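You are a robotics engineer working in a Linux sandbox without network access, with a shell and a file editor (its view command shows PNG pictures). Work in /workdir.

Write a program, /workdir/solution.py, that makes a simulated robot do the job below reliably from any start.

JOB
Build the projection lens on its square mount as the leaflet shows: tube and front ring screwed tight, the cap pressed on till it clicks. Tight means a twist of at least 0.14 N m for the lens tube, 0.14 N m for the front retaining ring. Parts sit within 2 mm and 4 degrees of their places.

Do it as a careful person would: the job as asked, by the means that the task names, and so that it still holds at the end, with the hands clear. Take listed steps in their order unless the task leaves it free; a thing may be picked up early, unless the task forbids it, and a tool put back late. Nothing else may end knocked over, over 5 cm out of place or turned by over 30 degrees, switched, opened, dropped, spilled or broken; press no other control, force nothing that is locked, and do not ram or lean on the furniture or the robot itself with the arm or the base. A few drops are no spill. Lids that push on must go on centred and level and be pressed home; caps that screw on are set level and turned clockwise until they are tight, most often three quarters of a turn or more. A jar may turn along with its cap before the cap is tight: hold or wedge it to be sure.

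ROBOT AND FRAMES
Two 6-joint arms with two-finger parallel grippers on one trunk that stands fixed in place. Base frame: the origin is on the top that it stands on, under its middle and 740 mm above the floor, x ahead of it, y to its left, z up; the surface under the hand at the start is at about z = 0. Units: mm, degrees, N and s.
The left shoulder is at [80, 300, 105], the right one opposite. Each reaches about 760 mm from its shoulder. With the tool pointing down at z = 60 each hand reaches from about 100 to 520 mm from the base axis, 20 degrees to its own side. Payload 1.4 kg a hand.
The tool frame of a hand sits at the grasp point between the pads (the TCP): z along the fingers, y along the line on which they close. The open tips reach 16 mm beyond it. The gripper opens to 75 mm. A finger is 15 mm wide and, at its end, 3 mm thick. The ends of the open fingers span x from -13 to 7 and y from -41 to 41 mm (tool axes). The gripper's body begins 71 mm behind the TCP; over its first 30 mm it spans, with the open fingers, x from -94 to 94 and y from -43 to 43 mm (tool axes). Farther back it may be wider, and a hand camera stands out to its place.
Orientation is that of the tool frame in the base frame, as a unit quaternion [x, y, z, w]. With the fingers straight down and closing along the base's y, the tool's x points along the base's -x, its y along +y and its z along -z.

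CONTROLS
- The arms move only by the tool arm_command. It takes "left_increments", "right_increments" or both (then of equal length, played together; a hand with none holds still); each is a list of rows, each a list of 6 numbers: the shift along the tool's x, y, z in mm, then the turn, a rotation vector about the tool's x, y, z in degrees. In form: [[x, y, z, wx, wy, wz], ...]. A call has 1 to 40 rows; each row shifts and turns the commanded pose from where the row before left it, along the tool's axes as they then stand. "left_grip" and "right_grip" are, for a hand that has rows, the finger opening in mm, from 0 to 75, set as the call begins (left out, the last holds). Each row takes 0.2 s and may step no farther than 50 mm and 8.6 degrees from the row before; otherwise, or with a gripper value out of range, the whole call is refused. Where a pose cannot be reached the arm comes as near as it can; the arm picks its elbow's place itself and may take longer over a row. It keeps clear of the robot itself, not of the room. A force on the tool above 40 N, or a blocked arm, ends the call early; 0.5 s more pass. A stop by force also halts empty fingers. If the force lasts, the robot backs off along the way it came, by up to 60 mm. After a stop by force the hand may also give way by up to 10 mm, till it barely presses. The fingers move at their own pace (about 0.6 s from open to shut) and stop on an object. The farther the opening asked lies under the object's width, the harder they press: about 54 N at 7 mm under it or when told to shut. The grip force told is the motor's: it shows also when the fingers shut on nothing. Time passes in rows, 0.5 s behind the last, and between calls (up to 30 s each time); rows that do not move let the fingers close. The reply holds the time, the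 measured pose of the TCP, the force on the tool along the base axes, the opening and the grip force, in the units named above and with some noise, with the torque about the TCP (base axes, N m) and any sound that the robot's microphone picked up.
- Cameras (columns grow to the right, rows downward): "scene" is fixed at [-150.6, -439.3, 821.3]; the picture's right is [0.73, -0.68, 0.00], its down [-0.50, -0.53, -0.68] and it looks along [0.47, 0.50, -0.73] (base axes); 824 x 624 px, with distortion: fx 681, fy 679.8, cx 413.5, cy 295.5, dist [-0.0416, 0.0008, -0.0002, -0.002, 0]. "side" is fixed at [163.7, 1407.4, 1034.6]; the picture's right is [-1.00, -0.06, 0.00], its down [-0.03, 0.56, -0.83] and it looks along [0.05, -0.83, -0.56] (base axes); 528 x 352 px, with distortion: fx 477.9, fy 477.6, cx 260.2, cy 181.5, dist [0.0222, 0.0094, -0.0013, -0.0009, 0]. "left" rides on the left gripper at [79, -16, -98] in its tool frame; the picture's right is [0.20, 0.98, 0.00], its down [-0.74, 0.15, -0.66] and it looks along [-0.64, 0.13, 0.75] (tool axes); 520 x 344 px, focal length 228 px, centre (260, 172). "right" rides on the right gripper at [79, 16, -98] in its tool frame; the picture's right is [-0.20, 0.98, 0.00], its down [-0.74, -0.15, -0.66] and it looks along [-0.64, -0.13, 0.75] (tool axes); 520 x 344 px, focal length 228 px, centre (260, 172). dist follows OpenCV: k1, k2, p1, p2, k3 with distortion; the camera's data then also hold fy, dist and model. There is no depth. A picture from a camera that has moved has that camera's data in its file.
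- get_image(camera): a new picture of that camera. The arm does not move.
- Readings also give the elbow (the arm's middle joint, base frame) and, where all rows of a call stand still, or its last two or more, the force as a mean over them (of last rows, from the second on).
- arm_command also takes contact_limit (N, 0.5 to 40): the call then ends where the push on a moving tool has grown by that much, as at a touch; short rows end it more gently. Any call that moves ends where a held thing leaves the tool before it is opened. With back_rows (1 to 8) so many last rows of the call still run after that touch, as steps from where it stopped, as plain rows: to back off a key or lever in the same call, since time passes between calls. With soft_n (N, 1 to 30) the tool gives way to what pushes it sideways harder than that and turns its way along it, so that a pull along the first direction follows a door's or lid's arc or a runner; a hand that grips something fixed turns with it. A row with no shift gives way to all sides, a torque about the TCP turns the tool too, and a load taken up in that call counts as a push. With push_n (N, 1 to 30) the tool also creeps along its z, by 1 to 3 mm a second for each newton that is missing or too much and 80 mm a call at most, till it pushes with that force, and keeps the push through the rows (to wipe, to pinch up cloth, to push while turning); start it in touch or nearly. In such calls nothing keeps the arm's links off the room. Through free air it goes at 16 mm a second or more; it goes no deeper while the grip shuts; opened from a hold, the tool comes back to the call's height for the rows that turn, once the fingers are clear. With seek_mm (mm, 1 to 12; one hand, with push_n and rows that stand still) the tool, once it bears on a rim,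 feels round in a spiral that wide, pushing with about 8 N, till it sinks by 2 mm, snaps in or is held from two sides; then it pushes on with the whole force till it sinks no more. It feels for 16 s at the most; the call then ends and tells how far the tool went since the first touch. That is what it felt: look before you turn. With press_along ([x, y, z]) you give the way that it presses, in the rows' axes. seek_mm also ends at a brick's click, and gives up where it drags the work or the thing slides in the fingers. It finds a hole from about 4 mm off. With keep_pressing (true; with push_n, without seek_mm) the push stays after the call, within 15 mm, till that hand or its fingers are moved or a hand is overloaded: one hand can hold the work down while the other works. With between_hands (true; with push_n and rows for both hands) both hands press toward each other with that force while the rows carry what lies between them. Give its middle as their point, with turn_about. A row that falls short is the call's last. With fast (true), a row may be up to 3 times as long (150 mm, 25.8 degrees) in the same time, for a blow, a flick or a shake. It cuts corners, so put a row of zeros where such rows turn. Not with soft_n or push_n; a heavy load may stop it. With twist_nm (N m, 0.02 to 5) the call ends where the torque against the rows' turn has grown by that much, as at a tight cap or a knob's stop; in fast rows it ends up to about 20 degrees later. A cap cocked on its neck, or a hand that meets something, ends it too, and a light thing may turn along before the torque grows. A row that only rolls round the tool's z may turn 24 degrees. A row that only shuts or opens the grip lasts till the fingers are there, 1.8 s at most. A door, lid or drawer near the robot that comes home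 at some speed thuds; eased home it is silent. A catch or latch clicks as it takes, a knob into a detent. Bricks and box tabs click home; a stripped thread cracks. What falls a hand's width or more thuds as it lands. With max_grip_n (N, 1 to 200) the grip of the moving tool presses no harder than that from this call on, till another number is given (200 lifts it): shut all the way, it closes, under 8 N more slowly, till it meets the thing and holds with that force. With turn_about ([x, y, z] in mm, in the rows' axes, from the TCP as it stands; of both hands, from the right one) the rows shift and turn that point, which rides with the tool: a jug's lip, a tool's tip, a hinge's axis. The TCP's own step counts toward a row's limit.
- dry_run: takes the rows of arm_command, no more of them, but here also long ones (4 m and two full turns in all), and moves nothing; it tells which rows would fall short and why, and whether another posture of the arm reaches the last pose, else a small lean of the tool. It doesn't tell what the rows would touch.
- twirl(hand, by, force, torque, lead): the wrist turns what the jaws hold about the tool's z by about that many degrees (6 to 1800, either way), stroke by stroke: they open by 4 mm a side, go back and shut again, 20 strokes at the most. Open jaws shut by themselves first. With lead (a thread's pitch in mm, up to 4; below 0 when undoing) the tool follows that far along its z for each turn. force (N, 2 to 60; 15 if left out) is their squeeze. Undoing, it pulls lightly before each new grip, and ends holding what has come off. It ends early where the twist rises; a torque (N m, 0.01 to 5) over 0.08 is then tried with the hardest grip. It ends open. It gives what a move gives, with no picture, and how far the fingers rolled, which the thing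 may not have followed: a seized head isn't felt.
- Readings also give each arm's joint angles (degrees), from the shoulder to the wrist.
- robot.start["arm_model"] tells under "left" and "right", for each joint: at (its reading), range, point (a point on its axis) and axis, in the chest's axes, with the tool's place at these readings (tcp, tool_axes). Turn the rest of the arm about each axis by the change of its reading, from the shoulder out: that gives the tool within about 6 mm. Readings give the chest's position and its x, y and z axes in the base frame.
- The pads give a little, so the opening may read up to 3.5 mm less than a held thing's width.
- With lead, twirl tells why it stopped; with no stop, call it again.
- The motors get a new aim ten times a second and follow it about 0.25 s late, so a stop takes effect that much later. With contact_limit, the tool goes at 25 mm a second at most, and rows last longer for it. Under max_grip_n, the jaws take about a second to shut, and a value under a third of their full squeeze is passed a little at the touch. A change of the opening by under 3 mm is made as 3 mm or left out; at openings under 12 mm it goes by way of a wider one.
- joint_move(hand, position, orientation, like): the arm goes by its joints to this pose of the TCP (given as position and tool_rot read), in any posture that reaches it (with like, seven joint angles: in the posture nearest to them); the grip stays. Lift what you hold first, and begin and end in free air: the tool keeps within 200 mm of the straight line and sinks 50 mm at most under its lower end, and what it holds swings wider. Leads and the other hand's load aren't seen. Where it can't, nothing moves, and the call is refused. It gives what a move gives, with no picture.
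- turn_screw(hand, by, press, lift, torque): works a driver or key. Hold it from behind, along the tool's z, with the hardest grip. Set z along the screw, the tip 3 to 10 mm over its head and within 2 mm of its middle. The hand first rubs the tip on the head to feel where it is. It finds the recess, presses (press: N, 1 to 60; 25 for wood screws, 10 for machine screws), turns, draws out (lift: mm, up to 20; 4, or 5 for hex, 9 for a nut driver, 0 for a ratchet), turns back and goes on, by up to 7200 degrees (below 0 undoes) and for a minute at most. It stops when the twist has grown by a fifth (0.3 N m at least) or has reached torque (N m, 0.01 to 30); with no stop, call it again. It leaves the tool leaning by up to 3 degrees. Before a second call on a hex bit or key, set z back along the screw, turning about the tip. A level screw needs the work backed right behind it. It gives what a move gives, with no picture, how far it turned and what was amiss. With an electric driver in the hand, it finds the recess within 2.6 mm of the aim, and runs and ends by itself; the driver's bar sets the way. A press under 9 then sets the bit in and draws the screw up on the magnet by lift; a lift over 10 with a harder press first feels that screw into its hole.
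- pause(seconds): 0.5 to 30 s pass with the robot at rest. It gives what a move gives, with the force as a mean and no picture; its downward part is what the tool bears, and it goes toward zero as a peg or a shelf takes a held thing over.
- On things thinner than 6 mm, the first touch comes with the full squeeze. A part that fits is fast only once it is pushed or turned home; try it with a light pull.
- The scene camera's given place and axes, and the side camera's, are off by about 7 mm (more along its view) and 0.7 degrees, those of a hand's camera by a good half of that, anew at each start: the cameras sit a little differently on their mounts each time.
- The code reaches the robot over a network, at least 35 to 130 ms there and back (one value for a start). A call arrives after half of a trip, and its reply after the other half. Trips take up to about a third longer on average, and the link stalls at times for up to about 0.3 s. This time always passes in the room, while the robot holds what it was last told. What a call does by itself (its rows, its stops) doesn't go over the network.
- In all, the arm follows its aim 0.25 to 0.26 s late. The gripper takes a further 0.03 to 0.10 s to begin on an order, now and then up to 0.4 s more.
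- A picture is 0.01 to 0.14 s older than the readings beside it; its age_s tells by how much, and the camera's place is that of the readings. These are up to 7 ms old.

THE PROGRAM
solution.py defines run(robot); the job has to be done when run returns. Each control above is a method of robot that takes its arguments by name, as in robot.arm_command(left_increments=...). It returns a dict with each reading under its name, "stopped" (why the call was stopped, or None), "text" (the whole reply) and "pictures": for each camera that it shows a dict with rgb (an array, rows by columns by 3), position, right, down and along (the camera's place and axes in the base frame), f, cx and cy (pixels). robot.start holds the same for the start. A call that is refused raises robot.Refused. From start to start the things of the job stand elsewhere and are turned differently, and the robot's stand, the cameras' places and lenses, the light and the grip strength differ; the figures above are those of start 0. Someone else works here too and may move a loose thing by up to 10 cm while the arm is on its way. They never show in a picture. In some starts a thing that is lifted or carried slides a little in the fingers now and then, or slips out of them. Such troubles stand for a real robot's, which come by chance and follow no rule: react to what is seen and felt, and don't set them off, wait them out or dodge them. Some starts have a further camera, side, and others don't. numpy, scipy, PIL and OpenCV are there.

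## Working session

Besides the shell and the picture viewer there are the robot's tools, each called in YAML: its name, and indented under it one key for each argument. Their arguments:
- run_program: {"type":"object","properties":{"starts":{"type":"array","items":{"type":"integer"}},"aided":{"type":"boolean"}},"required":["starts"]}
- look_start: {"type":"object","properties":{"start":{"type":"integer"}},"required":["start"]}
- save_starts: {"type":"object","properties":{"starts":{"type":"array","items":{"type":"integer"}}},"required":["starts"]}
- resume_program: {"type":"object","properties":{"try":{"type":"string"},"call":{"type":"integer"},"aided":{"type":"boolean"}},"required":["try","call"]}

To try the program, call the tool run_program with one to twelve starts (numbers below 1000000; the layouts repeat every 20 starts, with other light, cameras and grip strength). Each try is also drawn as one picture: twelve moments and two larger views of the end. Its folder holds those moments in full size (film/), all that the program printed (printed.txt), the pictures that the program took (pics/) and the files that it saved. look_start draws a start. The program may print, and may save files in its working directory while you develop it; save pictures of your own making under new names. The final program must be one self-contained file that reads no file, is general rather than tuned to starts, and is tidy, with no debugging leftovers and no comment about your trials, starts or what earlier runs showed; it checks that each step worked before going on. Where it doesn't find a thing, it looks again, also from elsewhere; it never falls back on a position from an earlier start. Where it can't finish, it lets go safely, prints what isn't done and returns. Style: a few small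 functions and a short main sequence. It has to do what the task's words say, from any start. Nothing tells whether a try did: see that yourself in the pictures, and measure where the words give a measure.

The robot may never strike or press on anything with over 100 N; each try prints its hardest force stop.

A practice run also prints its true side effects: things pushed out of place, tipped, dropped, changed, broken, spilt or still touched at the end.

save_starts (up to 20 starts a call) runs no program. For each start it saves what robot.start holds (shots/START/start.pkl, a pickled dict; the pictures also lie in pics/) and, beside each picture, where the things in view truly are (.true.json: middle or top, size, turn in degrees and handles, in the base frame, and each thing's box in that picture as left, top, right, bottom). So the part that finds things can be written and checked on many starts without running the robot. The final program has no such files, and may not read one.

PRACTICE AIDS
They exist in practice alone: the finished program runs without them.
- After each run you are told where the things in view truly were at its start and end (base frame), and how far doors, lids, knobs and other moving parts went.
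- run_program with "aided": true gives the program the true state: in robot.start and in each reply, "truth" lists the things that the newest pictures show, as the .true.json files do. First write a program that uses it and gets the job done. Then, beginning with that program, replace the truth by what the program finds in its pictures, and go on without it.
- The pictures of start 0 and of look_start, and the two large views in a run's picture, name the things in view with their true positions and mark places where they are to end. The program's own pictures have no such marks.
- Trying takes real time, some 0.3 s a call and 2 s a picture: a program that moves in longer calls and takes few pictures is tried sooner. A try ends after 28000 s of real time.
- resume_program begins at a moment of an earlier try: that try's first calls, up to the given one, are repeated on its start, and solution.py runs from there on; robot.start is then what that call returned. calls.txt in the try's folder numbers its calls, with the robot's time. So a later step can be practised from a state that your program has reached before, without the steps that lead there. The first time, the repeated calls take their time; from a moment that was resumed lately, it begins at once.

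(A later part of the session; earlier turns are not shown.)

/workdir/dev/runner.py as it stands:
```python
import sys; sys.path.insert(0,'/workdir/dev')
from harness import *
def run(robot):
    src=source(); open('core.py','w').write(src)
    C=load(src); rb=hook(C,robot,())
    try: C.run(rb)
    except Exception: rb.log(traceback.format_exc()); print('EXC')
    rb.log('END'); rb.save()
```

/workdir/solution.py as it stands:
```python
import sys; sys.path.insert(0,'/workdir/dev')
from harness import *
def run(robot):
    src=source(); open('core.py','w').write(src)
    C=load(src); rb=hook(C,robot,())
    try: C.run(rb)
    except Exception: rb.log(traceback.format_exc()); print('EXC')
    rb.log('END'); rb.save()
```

```bash
cd /workdir && sed -n 460,900p final.py
```

```text
    def learn_camera(self, picture):
        """Finds the camera's place on the hand from where it sees the two finger tips."""
        view = View(picture, self.stated_camera)
        tips = np.array([(FINGER_TIP + Y * self.width / 2) * [1, way, 1] for way in (1, -1)])
        seen = [finger_tip(view, pixel) for pixel in view.project(tips)]
        if seen[0] is None or seen[1] is None:
            return
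        shift = np.zeros(3)
        for _ in range(4):
            pixels = view.project(tips - shift)
            slope = np.stack([(view.project(tips - shift - axis) - pixels).ravel() for axis in (X, Y, Z)], 1)
            miss = (seen - pixels).ravel()
            shift = shift + np.linalg.lstsq(slope, miss, rcond=None)[0]
        if norm(miss) < 2.2 and norm(shift) < 30:
            self.camera_shifts.append(shift)

    def learn_joints(self, fit, mount):
        """Corrects the arm's errors so that the fixture is seen where it stands."""
        place, axes, points, spins = self.forward(self.joints + self.errors[:6])
        points, spins = np.vstack([points, [place] * 3]) + self.errors[9:], np.vstack([spins, axes.T])
        slope = np.hstack([np.vstack([np.cross(spins, fit.pose[0] - points).T, spins.T]), np.eye(6, 3)])
        miss = np.r_[mount[0] - fit.pose[0], turn_between(fit.pose[1], mount[1])]
        noise = (np.linalg.inv(fit.information + 1e-6 * np.eye(6))
                 + np.diag(np.square([1.0] * 3 + [0.2 * DEG] * 3)))
        gain = self.doubt @ slope.T @ np.linalg.inv(slope @ self.doubt @ slope.T + noise)
        self.errors = self.errors + gain @ miss
        self.doubt = self.doubt - gain @ slope @ self.doubt


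# ---------------------------------------------------------------- parts

@dataclass(frozen=True)
class Look:
    shade: tuple  # weights of red, green and blue that set a part off from the table
    tint: tuple   # how much redder and bluer than the table it is


@dataclass(eq=False)
class Part:
    """A round part: its shape, its look, and how it is held and seated."""

    name: str
    walls: list   # radius, foot and top of each outer wall
    look: Look
    hold: float   # height above its foot at which the fingers bite
    rest: float   # height of its foot where it is let go on the lens
    home: float   # height of its foot in the finished lens
    rims: tuple = ()   # on bare metal: radius and height of each inner edge that may show
    bore: tuple = ()   # radius and height of the edge of its dark opening
    wall: float = 0.0  # on rubber, which is taken by its wall: the wall's thickness

    @property
    def shade(self):
        return np.float32(self.look.shade)

    @property
    def radius(self):
        return max(radius for radius, _, _ in self.walls)

    @property
    def height(self):
        return self.walls[-1][2]

    @property
    def thickness(self):
        """How thick it is between the fingers."""
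        return self.wall or 2 * self.walls[-1][0]

    @property
    def opening(self):
        return min(self.thickness + (16 if self.wall else 22), 75)

    def tipped(self, pose, tip, level):
        """A pose of it, turned about the point of its axis at this height."""
        axes = turn(tip) @ pose[1]
        return pose[0] + level * (pose[1][:, 2] - axes[:, 2]), axes

    def middle(self, pose):
        return pose[0] + pose[1][:, 2] * self.height / 2

    @property
    def shapes(self):
        """The ways in which it may show on the table."""
        return [Rim(self, inner) for inner in self.rims] or [self]

    def outline(self, eye):
        """Points, tangents and outward directions of its silhouette, as seen from a point."""
        points, tangents, outward = joined([edge for wall in self.walls for edge in wall_outline(wall, eye)])
        sight = (points - eye) / norm(points - eye, axis=1, keepdims=True)
        probes = (points + 0.3 * outward)[:, None] + np.arange(-70, 70)[:, None] * sight[:, None]
        off_axis, level = norm(probes[..., :2], axis=-1), probes[..., 2]
        free = ~np.any([(off_axis < radius) & (level > foot) & (level < top)
                        for radius, foot, top in self.walls], (0, 2))
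        return points[free], tangents[free], outward[free]

    def lying(self, spot, yaw):
        """Its pose on its side, with its top toward yaw."""
        slope = (self.radius - self.walls[-1][0]) / (0.8 * self.height)
        axes = turn(Z * yaw) @ turn(Y * (np.pi / 2 + slope))
        return spot + Z * (self.radius - 0.3 * slope * self.height) - axes[:, 2] * self.height / 2, axes


class Rim:
    """A part of bare metal, which shows on the table by its pale top alone."""

    shade = BRIGHT

    def __init__(self, part, inner):
        self.edges = joined([arc(part.radius, part.height, 1), arc(*inner, -1)])

    def outline(self, eye):
        return self.edges


class CloseUp:
    """A part as it shows from near by: with its opening, and bare metal against any backdrop."""

    def __init__(self, part):
        self.part, self.shade = part, part.shade * (not part.rims)

    def outline(self, eye):
        openings = [arc(*self.part.bore, -1)] if self.part.bore else []
        return joined([self.part.outline(eye), *openings])


class Fixture:
    """The pale plate that holds the mount."""

    shade = BRIGHT

    @staticmethod
    def outline(eye=None):
        along = np.linspace(-1, 1, 20)[:, None]
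        sides = [(sign * out, side) for sign in (1, -1) for out, side in ((X, Y), (Y, X))]
        points = [out * (PLATE @ np.abs(out)) + along * side * (PLATE @ side - 9) + PLATE * Z
                  for out, side in sides]
        return (np.vstack(points), np.repeat([side for _, side in sides], len(along), 0),
                np.repeat([out for out, _ in sides], len(along), 0))


def joined(edges):
    return [np.vstack(column) for column in zip(*edges)]


def arc(radius, level, way, count=48):
    angles = np.arange(count) * 2 * np.pi / count
    radial = np.stack([np.cos(angles), np.sin(angles), 0 * angles], 1)
    return radius * radial + level * Z, np.cross(Z, radial), way * radial


def wall_outline(wall, eye):
    """The pieces of a cylinder's silhouette."""
    radius, foot, top = wall
    edges = []
    for level, way in ((foot, -1), (top, 1)):
        points, tangents, radial = arc(radius, level, 1)
        shown = (radial @ eye > radius) != (way * (eye[2] - level) > 0)
        edges.append((points[shown], tangents[shown], (radial + way * Z)[shown] / 2 ** 0.5))
    if norm(eye[:2]) > 1.2 * radius:
        levels = np.arange(foot + 2, top - 1, 3.0)[:, None]
        for way in (1, -1):
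            radial = turn(Z * (heading(eye) + way * np.arccos(radius / norm(eye[:2])))) @ X + 0 * levels
            edges.append((radius * radial + levels * Z, Z + 0 * radial, radial))
    return edges


BLACK, METAL = Look((-0.4, -0.4, -0.4), (0, 0)), Look((0.33, 0.33, 0.33), (0, 0))
BLUE = Part("blue lens cell", [(16.65, 4, 15)], Look((-1, 0, 0.6), (-0.3, 0.45)), 11.5, 19.5, 19.5, bore=(10.8, 9.4))
SPACER = Part("spacer ring", [(17.05, 4, 16)], METAL, 12.5, 30.5, 30.5, 
              rims=((13.75, 16), (10.8, 12)), bore=(10.8, 12))
GOLD = Part("gold lens cell", [(16.65, 4, 17)], Look((0.6, 0, -1), (0.25, -0.6)), 13.5, 42.5, 42.5, bore=(10.8, 11.6))
STOP = Part("aperture stop", [(16.8, 4, 13)], BLACK, 9.5, 55.5, 55.5)
RED = Part("red lens cell", [(16.6, 4, 14)], Look((0.6, -1, 0), (0.95, 0)), 10.5, 64.5, 64.5, bore=(10.8, 8.6))
TUBE = Part("lens tube", [(24.5, 0, 13.3), (21.1, 13.3, 63)], BLACK, 28, 19.5, 15.5)
GRIP = Part("ribbed grip ring", [(25.2, 0, 26)], Look((-1, 0.6, 0), (-0.35, -0.25)), 20, 66.5, 29, wall=4.5)
FRONT = Part("front retaining ring", [(24.1, 0, 20)], METAL, 10, 76, 72, rims=((21.15, 20), (12.4, 9.3)))
CAP = Part("orange dust cap", [(27.35, 0, 12)], Look((0.6, 0, -1), (0.45, -0.5)), 8, 86, 85)
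CELLS = [BLUE, SPACER, GOLD, STOP, RED]
PARTS = [*CELLS, TUBE, GRIP, FRONT, CAP]


# ---------------------------------------------------------------- finding

def find_fixture(view, guess, slack):
    spread = [slack / 2] * 3 + [0.12 * slack * DEG] * 3
    return track(view, Fixture, slide(view, Fixture, [guess], slack)[0], spread)


def search_fixture(view):
    """The fixture's pose, if it shows whole anywhere in a picture."""
    points, _, outward = Fixture.outline()
    spots = [(score, (spot, axes)) for axes in map(turn, np.arange(-90, 90, 10)[:, None] * DEG * Z)
             for score, spot in likely_spots(view, (points - 2 * outward) @ axes.T,
                                             (points + 3 * outward) @ axes.T, BRIGHT, 1)]
    for _, pose in sorted(spots, key=lambda pair: -pair[0])[:4]:
        fit = track(view, Fixture, pose, [15] * 3 + [4 * DEG] * 3)
        if fit.match > 0.9:
            return flat(fit.pose[0]), turn(Z * heading(fit.pose[1][:, 0]))
    return None


def has_tint(part, colour, against, neutral):
    """Whether a colour is the part's; a grey part may be tinted by as much as neutral."""
    ratio = np.log(colour / against)
    tint, wanted = ratio[[0, 2]] - ratio[1], np.array(part.look.tint)
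    if wanted.any():
        return norm(tint) > 0.2 and abs(wrap(heading(tint) - heading(wanted))) < 36 * DEG
    return norm(tint) < neutral


def has_wall_colour(view, part, pose):
    """Whether the part's near wall has its colour from foot to top."""
    radius, foot, top = part.walls[-1]
    for level in foot + (top - foot) * np.array([0.45, 0.6, 0.8]):
        points, _, radial = (edge @ pose[1].T for edge in arc(radius, level, 1))
        near = np.argsort(radial @ (pose[0] - view.eye))[:14]
        if not has_tint(part, view.colour(pose[0] + points[near]), view.grey, 0.35):
            return False
    return True


def has_colour(view, part, pose):
    """Whether the picture has the part's colour just inside its outline."""
    points, _, outward = (edge[:48] if part.rims else edge for edge in edges_at(view, part.shapes[0], pose))
    inner, outer = (view.colour(points + way * outward) for way in (-1.7, 6))
    brighter = np.log(inner / outer).mean()
    if part.rims and (brighter < 0 or not has_wall_colour(view, part, pose)):
        return False
    return has_tint(part, inner, outer, 0.12) and (part.look is not BLACK or brighter < -0.55)


def find_part(view, part, poses, slack):
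    """The part's fit near one of these poses, or None if it isn't there."""
    poses = [pose for pose in slide(view, part.shapes[0], poses, slack)[:5] if has_colour(view, part, pose)]
    fit = best(track(view, shape, pose, [6, 6, 3, 0.005, 0.005, 0.2], (6, 4, 3, 2, 1.5))
               for pose, shape in product(poses, part.shapes))
    return fit if fit and fit.match > 0.5 and has_colour(view, part, fit.pose) else None


def search_part(view, part):
    """Every fit of a part, standing or lying, anywhere in a picture."""
    radius = part.walls[-1][0]
    inner, outer = (arc(radius + way, part.height, 1)[0] for way in (-1.5, 3))
    if part.rims:
        outer = np.vstack([outer, arc(part.rims[0][0] - 2.5, part.height, 1)[0]])
    fits = [find_part(view, part, [(spot, np.eye(3))], 7.5)
            for _, spot in likely_spots(view, inner, outer, part.shade, 4)]
    if part is TUBE:
        inner = np.vstack([arc(size, radius, 1)[0] for size in (8, 18, 28)])
        fits += [find_part(view, part, [part.lying(spot, yaw) for yaw in np.arange(0, 360, 20) * DEG], 15)
                 for _, spot in likely_spots(view, inner, arc(55, radius, 1)[0], part.shade, 6)]
    return [fit for fit in fits if fit]


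# ---------------------------------------------------------------- the bench

class Bench:
    """What is known of the table: the fixture, the lens built so far and the loose parts."""

    def __init__(self, robot):
        self.robot = robot
        self.arms = [Arm(robot, side) for side in ("left", "right")]
        self.mount = None
        self.loose = list(PARTS)
        self.seen = {}  # the fit of each loose part that has been found
        self.turned = {TUBE: 0, FRONT: 0}  # degrees that each has been screwed on
        self.misses = 0  # close looks in a row that did not show their part
        self.top = np.array([0, 0, 23.0])  # the middle of the lens's top, in the fixture's frame

    @property
    def builder(self):
        return self.nearest_arms(self.mount[0])[0]

    @property
    def built(self):
        return [part for part in PARTS if part not in self.loose]

    def nearest_arms(self, point):
        return sorted(self.arms, key=lambda arm: norm(point - arm.base))

    def notice(self, view):
        """Notes where a picture shows the loose parts."""
        for part in self.loose:
            least = max(0.68, self.seen[part].match - 0.15 if part in self.seen else 0)
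            fits = [fit for fit in search_part(view, part)
                    if fit.match > least and norm(flat(part.middle(fit.pose)) - self.mount[0]) > 45]
            if fits:
                self.seen[part] = best(fits)

    def obstacles(self, but):
        """Upright blocks with round corners: x, y, half length, half width, radius, top."""
        x, y = self.mount[0][:2]
        blocks = [[0, 0, 0, 0, 65, 120], [x, y, *PLATE[:2], 0, PLATE[2]], [x, y, 34, 34, 0, 14]]
        if but not in self.seen or not is_on_lens(self.seen[but].pose):
            blocks.append([x, y, 0, 0, 26, self.top[2]])
        for part, fit in self.seen.items():
            place, axes = fit.pose
            for level in (0.2, 0.8) if part is not but else ():
                top = 2 * part.radius if is_lying(fit.pose) else max(place[2], 0) + part.height
                blocks.append([*(place + axes[:, 2] * level * part.height)[:2], 0, 0, part.radius, top])
        return np.array(blocks)

    def gaps(self, points, but=None):
        """How far each point is from the nearest thing on the table."""
        blocks = self.obstacles(but)
        across = norm(np.maximum(np.abs(points[:, None, :2] - blocks[:, :2]) - blocks[:, 2:4], 0), axis=2)
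        return np.hypot(np.maximum(across - blocks[:, 4], 0),
                        np.maximum(points[:, None, 2] - blocks[:, 5], 0)).min(1)

    def clearance(self, pose, width, but=None):
        """How far the hand keeps from the table and from everything but the part it is after."""
        points, radii = hand_balls(pose, width)
        above = np.where(radii > 12, points[:, 2], points[:, 2] + 14)
        return (np.minimum(self.gaps(points, but), above) - radii).min()

    def intrusion(self, pose, width):
        """How far the hand reaches into the space behind the fixture, where the leaflet stands."""
        points, radii = hand_balls(pose, width)
        return max(0, (points[:, 0] + radii - 0.3 * points[:, 2]).max() - self.mount[0][0] - 130)


def hand_balls(pose, width):
    half = HAND[:, :3] + width * HAND[:, 4:] * Y
    return pose[0] + np.vstack([half, half * [1, -1, 1]]) @ pose[1].T, np.tile(HAND[:, 3], 2)


def is_on_lens(pose):
    return pose[0][2] > 14 and not is_lying(pose)


def is_lying(pose):
    return lean(pose[1]) > 45 * DEG


# ---------------------------------------------------------------- getting about

def raised(arm, pose, level):
    """The pose at another height, tipped outward as little as the wrist needs."""
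    outward = turn(Z * arm.swing(pose[0])) @ X
    for tip in np.arange(0, 60, 3) * DEG:
        tipped = flat(pose[0]) + level * Z, turn(np.cross(outward, Z) * tip) @ pose[1]
        if arm.joints_for(tipped, 5) is not None:
            return tipped
    raise Trouble("a place is out of reach")


def headroom(bench, arm, pose):
    """How far the hand and what it holds keep from everything."""
    room = bench.clearance(pose, arm.width)
    if arm.load:
        part, held = arm.load
        place, axes = compose(pose, held)
        rims = place + np.vstack([arc(part.radius, level, 1, 12)[0] for level in (0, part.height)]) @ axes.T
        room = min(room, bench.gaps(rims).min(), rims[:, 2].min() - 12)
    return room


def travel(bench, arm, goal, grip=None):
    """Up, across and down to a pose, no higher than is safe."""
    arm.start_afresh()
    here = arm.pose
    for level in range(55 if arm.load else 100, 175, 12):
        ends = [raised(arm, pose, max(level, pose[0][2])) for pose in (here, goal)]
        across = arm.path(ends[1], step=15, start=arm.joints_for(ends[0]))
        if min(headroom(bench, arm, arm.pose_at(joints)) for joints in across) > 20:
            break
    arm.go(*ends, goal, grip=grip)


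def stand_by(arm, swing=-15, roll=0, reach=200):
    """Lifts the hand high over the table; swing and roll count toward the other arm."""
    inward = -np.sign(arm.base[1]) * DEG
    goal = arm.base + turn(Z * inward * swing) @ X * reach, pointing_down(inward * (swing + roll))
    goal, here = raised(arm, goal, 160), arm.pose
    if norm(goal[0] - here[0]) > 20 or norm(turn_between(here[1], goal[1])) > 0.2:
        arm.start_afresh()
        arm.go(raised(arm, here, max(here[0][2], 140)), goal)


def call_on(bench, arm):
    """Makes room for an arm."""
    for other in bench.arms:
        if other is not arm:
            stand_by(other)


# ---------------------------------------------------------------- looking

def tour(bench, arms):
    """Pictures of the whole table, from one place after another."""
    for arm in arms:
        call_on(bench, arm)
        for swing, roll, reach in LOOKOUTS:
            stand_by(arm, swing, roll, reach)
            yield arm.look()


def overview(bench):
    """The fixed camera's picture, with the hands out of the way."""
    for arm in bench.arms:
        stand_by(arm)
    yield View(bench.robot.get_image(camera="scene")["pictures"]["scene"])


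def locate_fixture(bench):
    for view in chain(overview(bench), tour(bench, bench.arms)):
        bench.mount = search_fixture(view)
        if bench.mount:
            return
    raise Trouble("the fixture was not found")


def calibrate(bench, arm):
    """Looks at the fixture from several sides to learn the arm's errors."""
    views = tour(bench, [arm])
    while next(views, None) and len(arm.camera_shifts) < 3:
        pass
    swing, distance = arm.swing(bench.mount[0]), norm(bench.mount[0] - arm.base)
    place, slack = arm.base + turn(Z * swing) @ X * min(distance + 10, 400), 36
    for roll in np.array([0, 40, -40, 15]) * DEG / (1 if distance < 450 else 2):
        arm.go(raised(arm, (place, pointing_down(swing + roll)), 115))
        fit = find_fixture(arm.look(), bench.mount, slack)
        if fit.match > 0.6:
            arm.learn_joints(fit, bench.mount)
            slack = 10
    if slack > 10:
        raise Trouble(f"the {arm.side} hand does not see the fixture")


def look_for(bench, parts):
    """Looks round till those of these parts that are missing have shown clearly."""
    missing = [part for part in parts if part not in bench.seen]
    views = chain(tour(bench, bench.nearest_arms(bench.mount[0])), overview(bench))
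    while any(part not in bench.seen or bench.seen[part].match < 0.78 for part in missing):
        view = next(views, None)
        if view is None:
            return
        bench.notice(view)
```

```bash
cd /workdir && sed -n 900,1346p final.py
```

```text
# ---------------------------------------------------------------- planning

def grasps(arm, part, place, pitches, farther=0):
    """Poses of the tool for taking a part, each with its cost."""
    axis = place[1][:, 2]
    point = place[0] + (part.hold + farther) * axis
    if is_lying(place):
        turns = [(heading(axis) + end, spin) for end in (0, np.pi) for spin in (0, -0.3, 0.3)]
    else:
        turns = [(arm.swing(point) + roll * DEG, 0) for roll in range(-105, 106, 15)]
    for (yaw, spin), pitch, side in product(turns, pitches, (-1, 1) if part.wall else (0,)):
        axes = turn(axis * spin) @ pointing_down(yaw, pitch * DEG)
        bite = point + side * (part.radius - part.wall / 2) * axes[:, 1]
        yield abs(pitch) / 3 + 20 * abs(spin), (bite - axes @ BITE, axes)


def workable(bench, arm, part, options):
    """Of pairs (cost, pose), the poses that the arm reaches with the hand clear, the best first."""
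    ranked = []
    for cost, pose in options:
        clear = bench.clearance(pose, part.opening, part)
        roll = arm.roll(pose) / DEG
        if clear > 1 and abs(roll) < 125:
            awkward = abs(roll - ROLLS[bench.misses % len(ROLLS)]) / 20
            ranked.append((cost + awkward - min(clear, 14) + bench.intrusion(pose, 75) / 2, pose))
    for _, pose in sorted(ranked, key=lambda pair: pair[0]):
        ends = [arm.joints_for(shifted(pose, up * Z), 4) for up in (hover(part), -8)]
        if ends[0] is not None and ends[1] is not None and arm.can_take(ends):
            yield pose


def hover(part):
    """How far over its grasp the hand stops to look at a part."""
    return part.height - part.hold + 28


def viewpoint(bench, arm, part, grasp):
    """Where the hand stops to look at a part: over its grasp, and backed off if the camera hangs low."""
    over = shifted(grasp, hover(part) * Z)
    back = shifted(over, -1.2 * hover(part) * flat(grasp[1][:, 2]))
    if grasp[1][2, 0] < 0 and arm.joints_for(back, 4) is not None and bench.clearance(back, 75) > 5:
        return back
    return over


def holding(held, foot, yaw):
    """The tool's pose that stands the held part upright on a point."""
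    axis = held[1][:, 2]
    axes = pointing_down(yaw, np.arctan2(axis[0], -axis[2]))
    return foot - axes @ held[0], axes


def yaw_over_lens(bench, part, held):
    """The builder's yaw for bringing a part down on the lens, or None if it can't do so."""
    arm = bench.builder
    for yaw in arm.swing(bench.mount[0]) + np.array([0, 45, -45, 90, -90]) * DEG:
        high, low = (holding(held, bench.mount[0] + level * Z, yaw) for level in (bench.top[2] + 18, part.rest - 8))
        if arm.joints_for(high, 4) is not None and arm.joints_for(low, 4) is not None:
            return yaw
    return None


def free_spots(bench, part, arms):
    """Open places on the table within easy reach of these arms, the best first."""
    spots = GRID[::10, ::10].reshape(-1, 3)
    room = bench.gaps(spots, part) - part.radius
    cost = (0.04 * norm(spots - bench.seen[part].pose[0], axis=1) - np.minimum(room, 50)
            + np.maximum(spots[:, 0] - bench.mount[0][0] - 60, 0) + 1000 * (room < 20)
            + np.maximum(np.abs(spots[:, 1] - bench.mount[0][1]) - 380, 0))
    for arm in arms:
        cost += 0.5 * np.maximum(np.abs(norm(spots - arm.base, axis=1) - 305) - 65, 0)
    return spots[np.argsort(cost)[:40:3]]


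def set_downs(bench, arm, part, held, lying):
    """Poses of the tool for putting a held part where it is easier to take, the best first."""
    spots = free_spots(bench, part, [arm] if lying else [arm, bench.builder])
    rests = [(rank, part.lying(spot, yaw) if lying else (spot, turn(Z * yaw)))
             for rank, spot in enumerate(spots) for yaw in np.arange(0, 360, 20) * DEG]
    for pose in workable(bench, arm, part, [(rank, compose(rest, inverse(held))) for rank, rest in rests]):
        if not lying or next(workable(bench, arm, part, tipping_grasps(arm, part, compose(pose, held))), None):
            yield pose


def tipping_grasps(arm, part, place):
    """Grasps that lean over a lying part's top so far that it can be stood up."""
    return [(cost, pose) for cost, pose in grasps(arm, part, place, (-50, -47, 41, 44))
            if pose[1][:, 2] @ place[1][:, 2] < 0]


def plans(bench, part):
    """Ways to bring a part on: the arm, its hold, and where it sets it down if not on the lens."""
    place = bench.seen[part].pose
    if not is_lying(place):
        call_on(bench, bench.builder)
        for grasp in workable(bench, bench.builder, part, grasps(bench.builder, part, place, (0, -10, 10))):
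            held = compose(inverse(grasp), place)
            if yaw_over_lens(bench, part, held) is not None:
                yield bench.builder, held, None
    for tipping, arm in product((True, False) if is_lying(place) else (False,), bench.nearest_arms(place[0])):
        call_on(bench, arm)
        options = (tipping_grasps(arm, part, place) if tipping else
                   grasps(arm, part, place, (0, -10, 10, -20, 20, -30), 8 * is_lying(place)))
        for grasp in workable(bench, arm, part, options):
            held = compose(inverse(grasp), place)
            for goal in set_downs(bench, arm, part, held, is_lying(place) and not tipping):
                yield arm, held, goal


# ---------------------------------------------------------------- handling

def approach(bench, part):
    """Brings a hand over a part, wherever it now is, and tells the plan that it is there for."""
    for _ in range(4):
        look_for(bench, [part])
        if part not in bench.seen:
            continue
        place, plan = bench.seen[part].pose, next(plans(bench, part), None)
        if plan is None:
            del bench.seen[part]
            continue
        arm, held, _ = plan
        over = viewpoint(bench, arm, part, compose(place, inverse(held)))
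        travel(bench, arm, over, grip=75)
        arm.settle(over, 4)
        if is_on_lens(place) or is_still_there(bench, arm, part, held):
            bench.misses = 0
            return plan
        bench.misses += part not in bench.seen
    raise Trouble(f"the {part.name} was not found within reach")


def is_still_there(bench, arm, part, held):
    """Looks at a part from close by; tells whether it can be taken as planned."""
    view, place = arm.look(), bench.seen.pop(part).pose
    bench.notice(view)
    fit = find_part(view, part, [place], 15)
    if fit and (part not in bench.seen or fit.match > bench.seen[part].match - 0.02):
        bench.seen[part] = fit
    if part not in bench.seen:
        return False
    now = bench.seen[part].pose
    grasp = compose(now, inverse(held))
    return (norm(now[0] - place[0]) < 20 and norm(turn_between(place[1], now[1])) < 12 * DEG
            and bench.clearance(grasp, part.opening, part) > 0 and arm.joints_for(grasp) is not None)


def pick(bench, arm, part, held):
    place = bench.seen.pop(part).pose
    grasp = compose(place, inverse(held))
    arm.settle(shifted(grasp, (hover(part) - 13) * Z), 2.5, grip=part.opening)
    arm.descend(grasp, step=5)
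    arm.grip(0, 10 if part.wall else 35 if part is TUBE else 20)
    if not arm.holds(part):
        raise Trouble(f"the fingers did not close on the {part.name}")
    place = place[0] + grasp[1][:, 1] * (grasp[1][:, 1] @ (arm.pose[0] - grasp[0])), place[1]
    arm.load = part, compose(inverse(arm.pose), place)
    arm.go(shifted(grasp, 28 * Z))


def look_at_load(arm):
    """Finds how the part sits in the fingers; gives the picture."""
    part, held = arm.load
    if not arm.holds(part):
        raise Trouble(f"the {part.name} has left the fingers")
    view = arm.look()
    near, spread = view.moved(arm.camera), [3, 0.4, 1.5, 0.005, 0.03, 0.001]
    fit = track(near, CloseUp(part), held, spread)
    slid = best(track(near, CloseUp(part), part.tipped(shifted(held, x * X + z * Z), tip * Y, part.hold), spread)
                for x, z, tip in product((0, -6, 6), (0, 5, -4), (0, -0.15, 0.15, -0.3, 0.3)))
    if slid.match > fit.match + 0.18:
        fit = slid
    arm.load = part, fit.pose
    return view


def let_go(arm, part, opening):
    """Opens the fingers and draws them straight up, clear of the part."""
    arm.grip(opening)
    arm.load = None
    arm.go(raised(arm, arm.pose, arm.pose[0][2] + hover(part)), step=10)


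def put_down(bench, arm, goal):
    part, held = arm.load
    travel(bench, arm, shifted(goal, 14 * Z))
    arm.settle(shifted(goal, 14 * Z), 5)
    height = arm.descend(goal, step=4, press=7, free=6)
    bench.seen[part] = Fit(compose(goal, held), None, 0.0)
    let_go(arm, part, part.opening)


def fetch(bench, part):
    """Gets a part into the builder's hand, by way of other places on the table if need be."""
    for _ in range(5):
        arm, held, goal = approach(bench, part)
        pick(bench, arm, part, held)
        if goal is None:
            return
        put_down(bench, arm, goal)
    raise Trouble(f"the {part.name} could not be brought within reach")


# ---------------------------------------------------------------- building

def sight_fixture(bench, view):
    fit = find_fixture(view, bench.mount, 9)
    if fit.match < 0.4:
        raise Trouble("the fixture does not show")
    return fit


def line_up(bench, part):
    """Holds a part just over the lens; gives the fixture's pose as the hand's camera sees it, and the yaw."""
    arm = bench.builder
    for tries, lift in enumerate((18, 10, 10, 10)):
        yaw = yaw_over_lens(bench, part, arm.load[1])
        if yaw is None:
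            break
        over = holding(arm.load[1], bench.mount[0] + (bench.top[2] + lift) * Z, yaw)
        if norm(flat(arm.pose[0] - over[0])) > 12 or norm(turn_between(arm.pose[1], over[1])) > 8 * DEG:
            travel(bench, arm, over)
        arm.settle(over, 1.5 if tries else 3)
        fit = sight_fixture(bench, look_at_load(arm))
        foot, axes = compose(inverse(fit.pose), compose(arm.pose, arm.load[1]))
        if tries and norm(foot[:2]) < 3.5 and lean(axes) < 4 * DEG:
            return fit.pose, yaw
        arm.learn_joints(fit, bench.mount)
    raise Trouble(f"the {part.name} sits badly in the fingers")


def seat(bench, part):
    """Lowers the held part onto the lens and lets it go; where it catches, tries again a little aside."""
    arm = bench.builder
    for aside in (0 * X, X, Y, -X, -Y):
        fixture, yaw = line_up(bench, part)
        spot = (1 if part is TUBE else 0.7) * flat(bench.top) + 1.3 * aside + part.rest * Z
        goal = holding(arm.load[1], fixture[0] + fixture[1] @ spot, yaw)
        height = arm.descend(goal, press=7, free=4.5)
        if height < max(7, bench.top[2] - part.rest - 9):
            return let_go(arm, part, part.thickness + 12)
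        arm.go(shifted(arm.pose, 14 * Z), step=5)
    raise Trouble(f"the {part.name} does not go down")


def look_at_lens(bench, part):
    """A picture of the lens from over the part that belongs on top, with its pose in the fixture's frame."""
    arm = bench.builder
    bench.top[2] = max(bench.top[2], part.rest + part.height)
    call_on(bench, arm)
    facing = bench.mount[0], pointing_down(arm.swing(bench.mount[0]))
    travel(bench, arm, raised(arm, facing, bench.top[2] + 42), grip=75)
    view = arm.look()
    fixture = sight_fixture(bench, view).pose
    return view.moved(compose(inverse(fixture), (view.eye, view.axes)))


def fit_on_lens(view, part, level, spots, tips):
    """The best fit of a part on the lens, from these spots and leaning these ways."""
    spread = [3, 3, 1, *[0.15 if len(tips) > 1 else 0.005] * 2, 0.001]
    poses = [part.tipped((spot + (level + 12 * norm(tip)) * Z, np.eye(3)), tip, part.height / 2)
             for spot, tip in product(spots, tips)]
    return best(track(view, CloseUp(part), pose, spread, (4, 3, 2, 2, 1.5)) for pose in poses)


def sits_right(bench, view, part, level):
    """Whether a part stands level on the lens with its foot at this height."""
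    fit = fit_on_lens(view, part, level, flat(bench.top) + 1.5 * AROUND, [0 * X])
    leaning = fit_on_lens(view, part, level, [flat(bench.top)], 0.2 * AROUND)
    if fit.match < (0.4 if any(part.look.tint) else 0.55) or not has_wall_colour(view, part, fit.pose):
        return False
    if norm(fit.pose[0] - level * Z) > (3.2 if part in CELLS else 5.5):
        return False
    if lean(leaning.pose[1]) > 6 * DEG and leaning.match > fit.match + 0.11:
        return False
    bench.top[:2] = np.clip(fit.pose[0][:2], -2, 2) if part in CELLS else 0
    return True


def track_down(bench, view, part):
    """Finds a part that is not in its place: perched on the lens, or else on the table."""
    levels = np.arange(part.home + 2, bench.top[2] + 2, 8)[:1 if part in CELLS else None]
    fit = best(fit_on_lens(view, part, level, 6 * AROUND, 0.2 * AROUND) for level in levels)
    if fit.match < 0.65:
        look_for(bench, [part])
    if part not in bench.seen and fit.match > 0.45 and has_wall_colour(view, part, fit.pose):
        bench.seen[part] = Fit((bench.mount[0] + part.middle(fit.pose) - part.height / 2 * Z, np.eye(3)), None, 0)


def confirm(bench, part):
    if not sits_right(bench, look_at_lens(bench, part), part, part.home):
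        raise Trouble(f"the {part.name} is not in its place")


# ---------------------------------------------------------------- steps

def recover(bench):
    """Sets down whatever a hand still holds, and takes the hands up and away."""
    for arm in bench.arms:
        with suppress(Trouble):
            if arm.load and arm.holds(arm.load[0]):
                part, held = arm.load
                bench.seen[part] = Fit(compose(arm.pose, held), None, 0.0)
                for goal in islice(set_downs(bench, arm, part, held, False), 1):
                    put_down(bench, arm, goal)
        arm.load = None
        with suppress(Trouble):
            arm.grip(min(arm.width + 14, 75))
            stand_by(arm)
            arm.grip(75)


def insistent(step):
    """Makes a step try again after a trouble."""
    @wraps(step)
    def tries(bench, *arguments):
        for _ in range(3):
            try:
                return step(bench, *arguments)
            except Trouble:
                recover(bench)
        return step(bench, *arguments)
    return tries


@insistent
def get_ready(bench):
    """Finds the fixture, learns the arms' errors on it, and finds the parts."""
    locate_fixture(bench)
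    for arm in bench.nearest_arms(bench.mount[0])[::-1]:
        calibrate(bench, arm)
    look_for(bench, PARTS)


@insistent
def take_stock(bench):
    """Looks how far the lens is built, and where the parts are that should be on it."""
    view = look_at_lens(bench, bench.loose[0])
    while True:
        part = bench.loose[0]
        if part not in bench.seen:
            if sits_right(bench, view, part, part.home if part is GRIP else part.rest):
                bench.loose.pop(0)
                break
            track_down(bench, view, part)
        perched = part in bench.seen and is_on_lens(bench.seen[part].pose)
        if perched or not bench.built or bench.built[-1] not in CELLS:
            break
        bench.loose.insert(0, bench.built[-1])
    bench.top[2] = max([23] + [part.home + part.height for part in bench.built])


def put_on(bench, part):
    """Builds the lens up to this part, making good whatever goes wrong on the way."""
    for _ in range(8):
        try:
            fetch(bench, bench.loose[0])
            seat(bench, bench.loose[0])
        except Trouble:
            recover(bench)
        take_stock(bench)
        if part in bench.built:
            return
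    raise Trouble(f"the {bench.loose[0].name} could not be put on")


def screw_grasp(bench, part, roll, up=0):
    """The tool's pose round a threaded part, as far down as that has been screwed."""
    level = part.rest + part.height - (8 if part is TUBE else 10) - min(bench.turned[part] / 290, 4)
    axes = pointing_down(bench.builder.swing(bench.mount[0]) + roll * DEG)
    return bench.mount[0] + (level + up) * Z - axes @ BITE, axes


def stroke(bench, part, idle):
    """Turns a part clockwise by up to half a turn; tells whether it has come tight.

    idle gathers the twist that is read while the thread runs free.
    """
    arm = bench.builder
    arm.settle(screw_grasp(bench, part, 90), 1.5)
    arm.grip(0, 38)
    if not arm.holds(part):
        raise Trouble(f"the fingers did not close on the {part.name}")
    poses = [screw_grasp(bench, part, roll, -2) for roll in range(85, -91, -5)]
    arm.follow([arm.reach(pose) for pose in poses], twist_nm=0.22)
    if not arm.reply["stopped"]:
        idle.append(arm.twist)
    tight = np.median(idle or [0.1]) + TIGHT
    for roll in np.arange(arm.roll(arm.pose) / DEG - 2, -95, -2) if arm.reply["stopped"] else ():
        arm.go(screw_grasp(bench, part, roll, -1))
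        if arm.twist > tight:
            break
    bench.turned[part] += 90 - arm.roll(arm.pose) / DEG
    return arm.twist > tight


@insistent
def screw_tight(bench, part):
    """Screws a part on, stroke by stroke, till the twist is well over what is asked."""
    arm, idle = bench.builder, []
    travel(bench, arm, screw_grasp(bench, part, 90, 25), grip=70)
    for _ in range(12):
        tight = stroke(bench, part, idle)
        arm.ease()
        arm.grip(70)
        if tight:
            break
        arm.go(screw_grasp(bench, part, 90))
    arm.go(raised(arm, arm.pose, arm.pose[0][2] + 35))
    if not tight or bench.turned[part] < 720:
        raise Trouble(f"the {part.name} does not run home on its thread")
    confirm(bench, part)


@insistent
def press_home(bench, part):
    """Presses a part down with the finger tips till it clicks."""
    arm = bench.builder
    axes = pointing_down(arm.swing(bench.mount[0]) + np.pi / 2)
    touch = bench.mount[0] + (part.rest + part.height + FINGER_TIP[2]) * Z, axes
    travel(bench, arm, shifted(touch, 8 * Z), grip=20)
    arm.settle(shifted(touch, 8 * Z), 2)
    for depth in range(0, 80, 4):
        arm.go(shifted(touch, -depth * Z))
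        if arm.heard_snap or arm.reply[arm.side + "_force"][2] > 35:
            break
    arm.go(raised(arm, touch, touch[0][2] + 25))
    if not arm.heard_snap:
        raise Trouble(f"the {part.name} did not click")
    confirm(bench, part)


def run(robot):
    bench = Bench(robot)
    steps = [*((put_on, cell) for cell in CELLS), (put_on, TUBE), (screw_tight, TUBE), (put_on, GRIP),
             (put_on, FRONT), (screw_tight, FRONT), (put_on, CAP), (press_home, CAP)]
    try:
        get_ready(bench)
        for step, part in list(steps):
            step(bench, part)
            steps.pop(0)
        print("The lens is built: tube and front ring are tight, and the cap has clicked.")
    except Trouble as trouble:
        undone = ", ".join(f"{step.__name__.replace('_', ' ')} the {part.name}" for step, part in steps)
        print(f"Gave up, since {trouble}. Not done: {undone}.")
    recover(bench)
```

```bash
cd /workdir && cp dev/runner.py solution.py && cat dev/harness.py | head -80
```

```text
"""dev only: loads src/*.py as one module, records calls, pictures and truth"""
import glob,pickle,types,sys,time,traceback,numpy as np
np.set_printoptions(suppress=True,linewidth=170,precision=2)
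def source(): return ''.join(open(f).read() for f in sorted(glob.glob('/workdir/src/*.py')))
def load(src=None):
    m=types.ModuleType('core'); sys.modules['core']=m
    src=src or source()
    import linecache; linecache.cache['core.py']=(len(src),None,src.splitlines(True),'core.py')
    m.LOG=m.KEEP=m.TRUE=lambda *a:None; m.sys=sys
    exec(compile(src,'core.py','exec'),m.__dict__); return m
class Rec:
    def __init__(s,robot):
        s.robot=robot;s.start=robot.start;s.Refused=robot.Refused;s.n=0;s.npic=0;s.t=0
        s.truth={t['name']:t for t in robot.start.get('truth',[])}
        s.f=open('log.txt','w',buffering=1); s.data=[]
    def log(s,*a): print(f'[{s.n} p{s.npic} {s.t:.0f}s]',*[np.round(x,2) if isinstance(x,(np.ndarray,float)) else x for x in a],file=s.f)
    def __getattr__(s,k):
        fn=getattr(s.robot,k)
        def call(**a):
            r=fn(**a); s.n+=1; s.t=r.get('t',s.t)
            if k=='get_image': s.npic+=1; s.lastpic=r['pictures'][a['camera']]
            for t in r.get('truth',[]): s.truth[t['name']]=t
            if r.get('stopped') and k!='dry_run': s.log('STOPPED',r['stopped'])
            extra=[l for l in r['text'].split('\n') if not l.startswith(('t:','left_','right_','chest','left joints','right joints','taken'))]
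            if extra and k not in('dry_run','get_image'): s.log('TEXT',extra)
            return r
        return call
    def save(s): pickle.dump(dict(data=s.data,start=s.start),open('data.pkl','wb'))
def resumed(C,robot,start):
    """a Bench for a resumed try"""
    rb=Rec(robot); now=robot.start; rb.start=pickle.load(open(f'/workdir/shots/{start}/start.pkl','rb'))
    B=C.Bench(rb)
    for A in B.arms: A.take(now); A.aim=A.joints.copy()
    return rb,B

def hook(C,robot,quiet=('  desc',)):
    """wires the dev hooks; gives the recording robot"""
    rb=Rec(robot); T=rb.truth
    def LOG(*a):
        if a[0]=='bench': rb.bench=a[1]
        elif a[0] not in quiet: rb.log(*a)
    def TRUE(P):
        if P.name not in T or 'square lens mount' not in T: return ''
        t=T[P.name]; m=np.array(T['square lens mount']['centre'])*[1,1,0]
        return f"T{np.array(t['centre'])-m-[0,0,P.height/2]} {t['tilt']} {t['yaw']}"
    def KEEP(tag,part,arm,view,extra):
        rb.data.append(dict(tag=tag,part=part.name,side=arm.side,pic=rb.lastpic,eye=(view.eye,view.axes),extra=extra,truth=dict(T),pose=arm.pose,camera=arm.camera,width=arm.width,mount=rb.bench.mount,n=rb.n,npic=rb.npic))
    C.LOG,C.TRUE,C.KEEP=LOG,TRUE,KEEP
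    return rb
```

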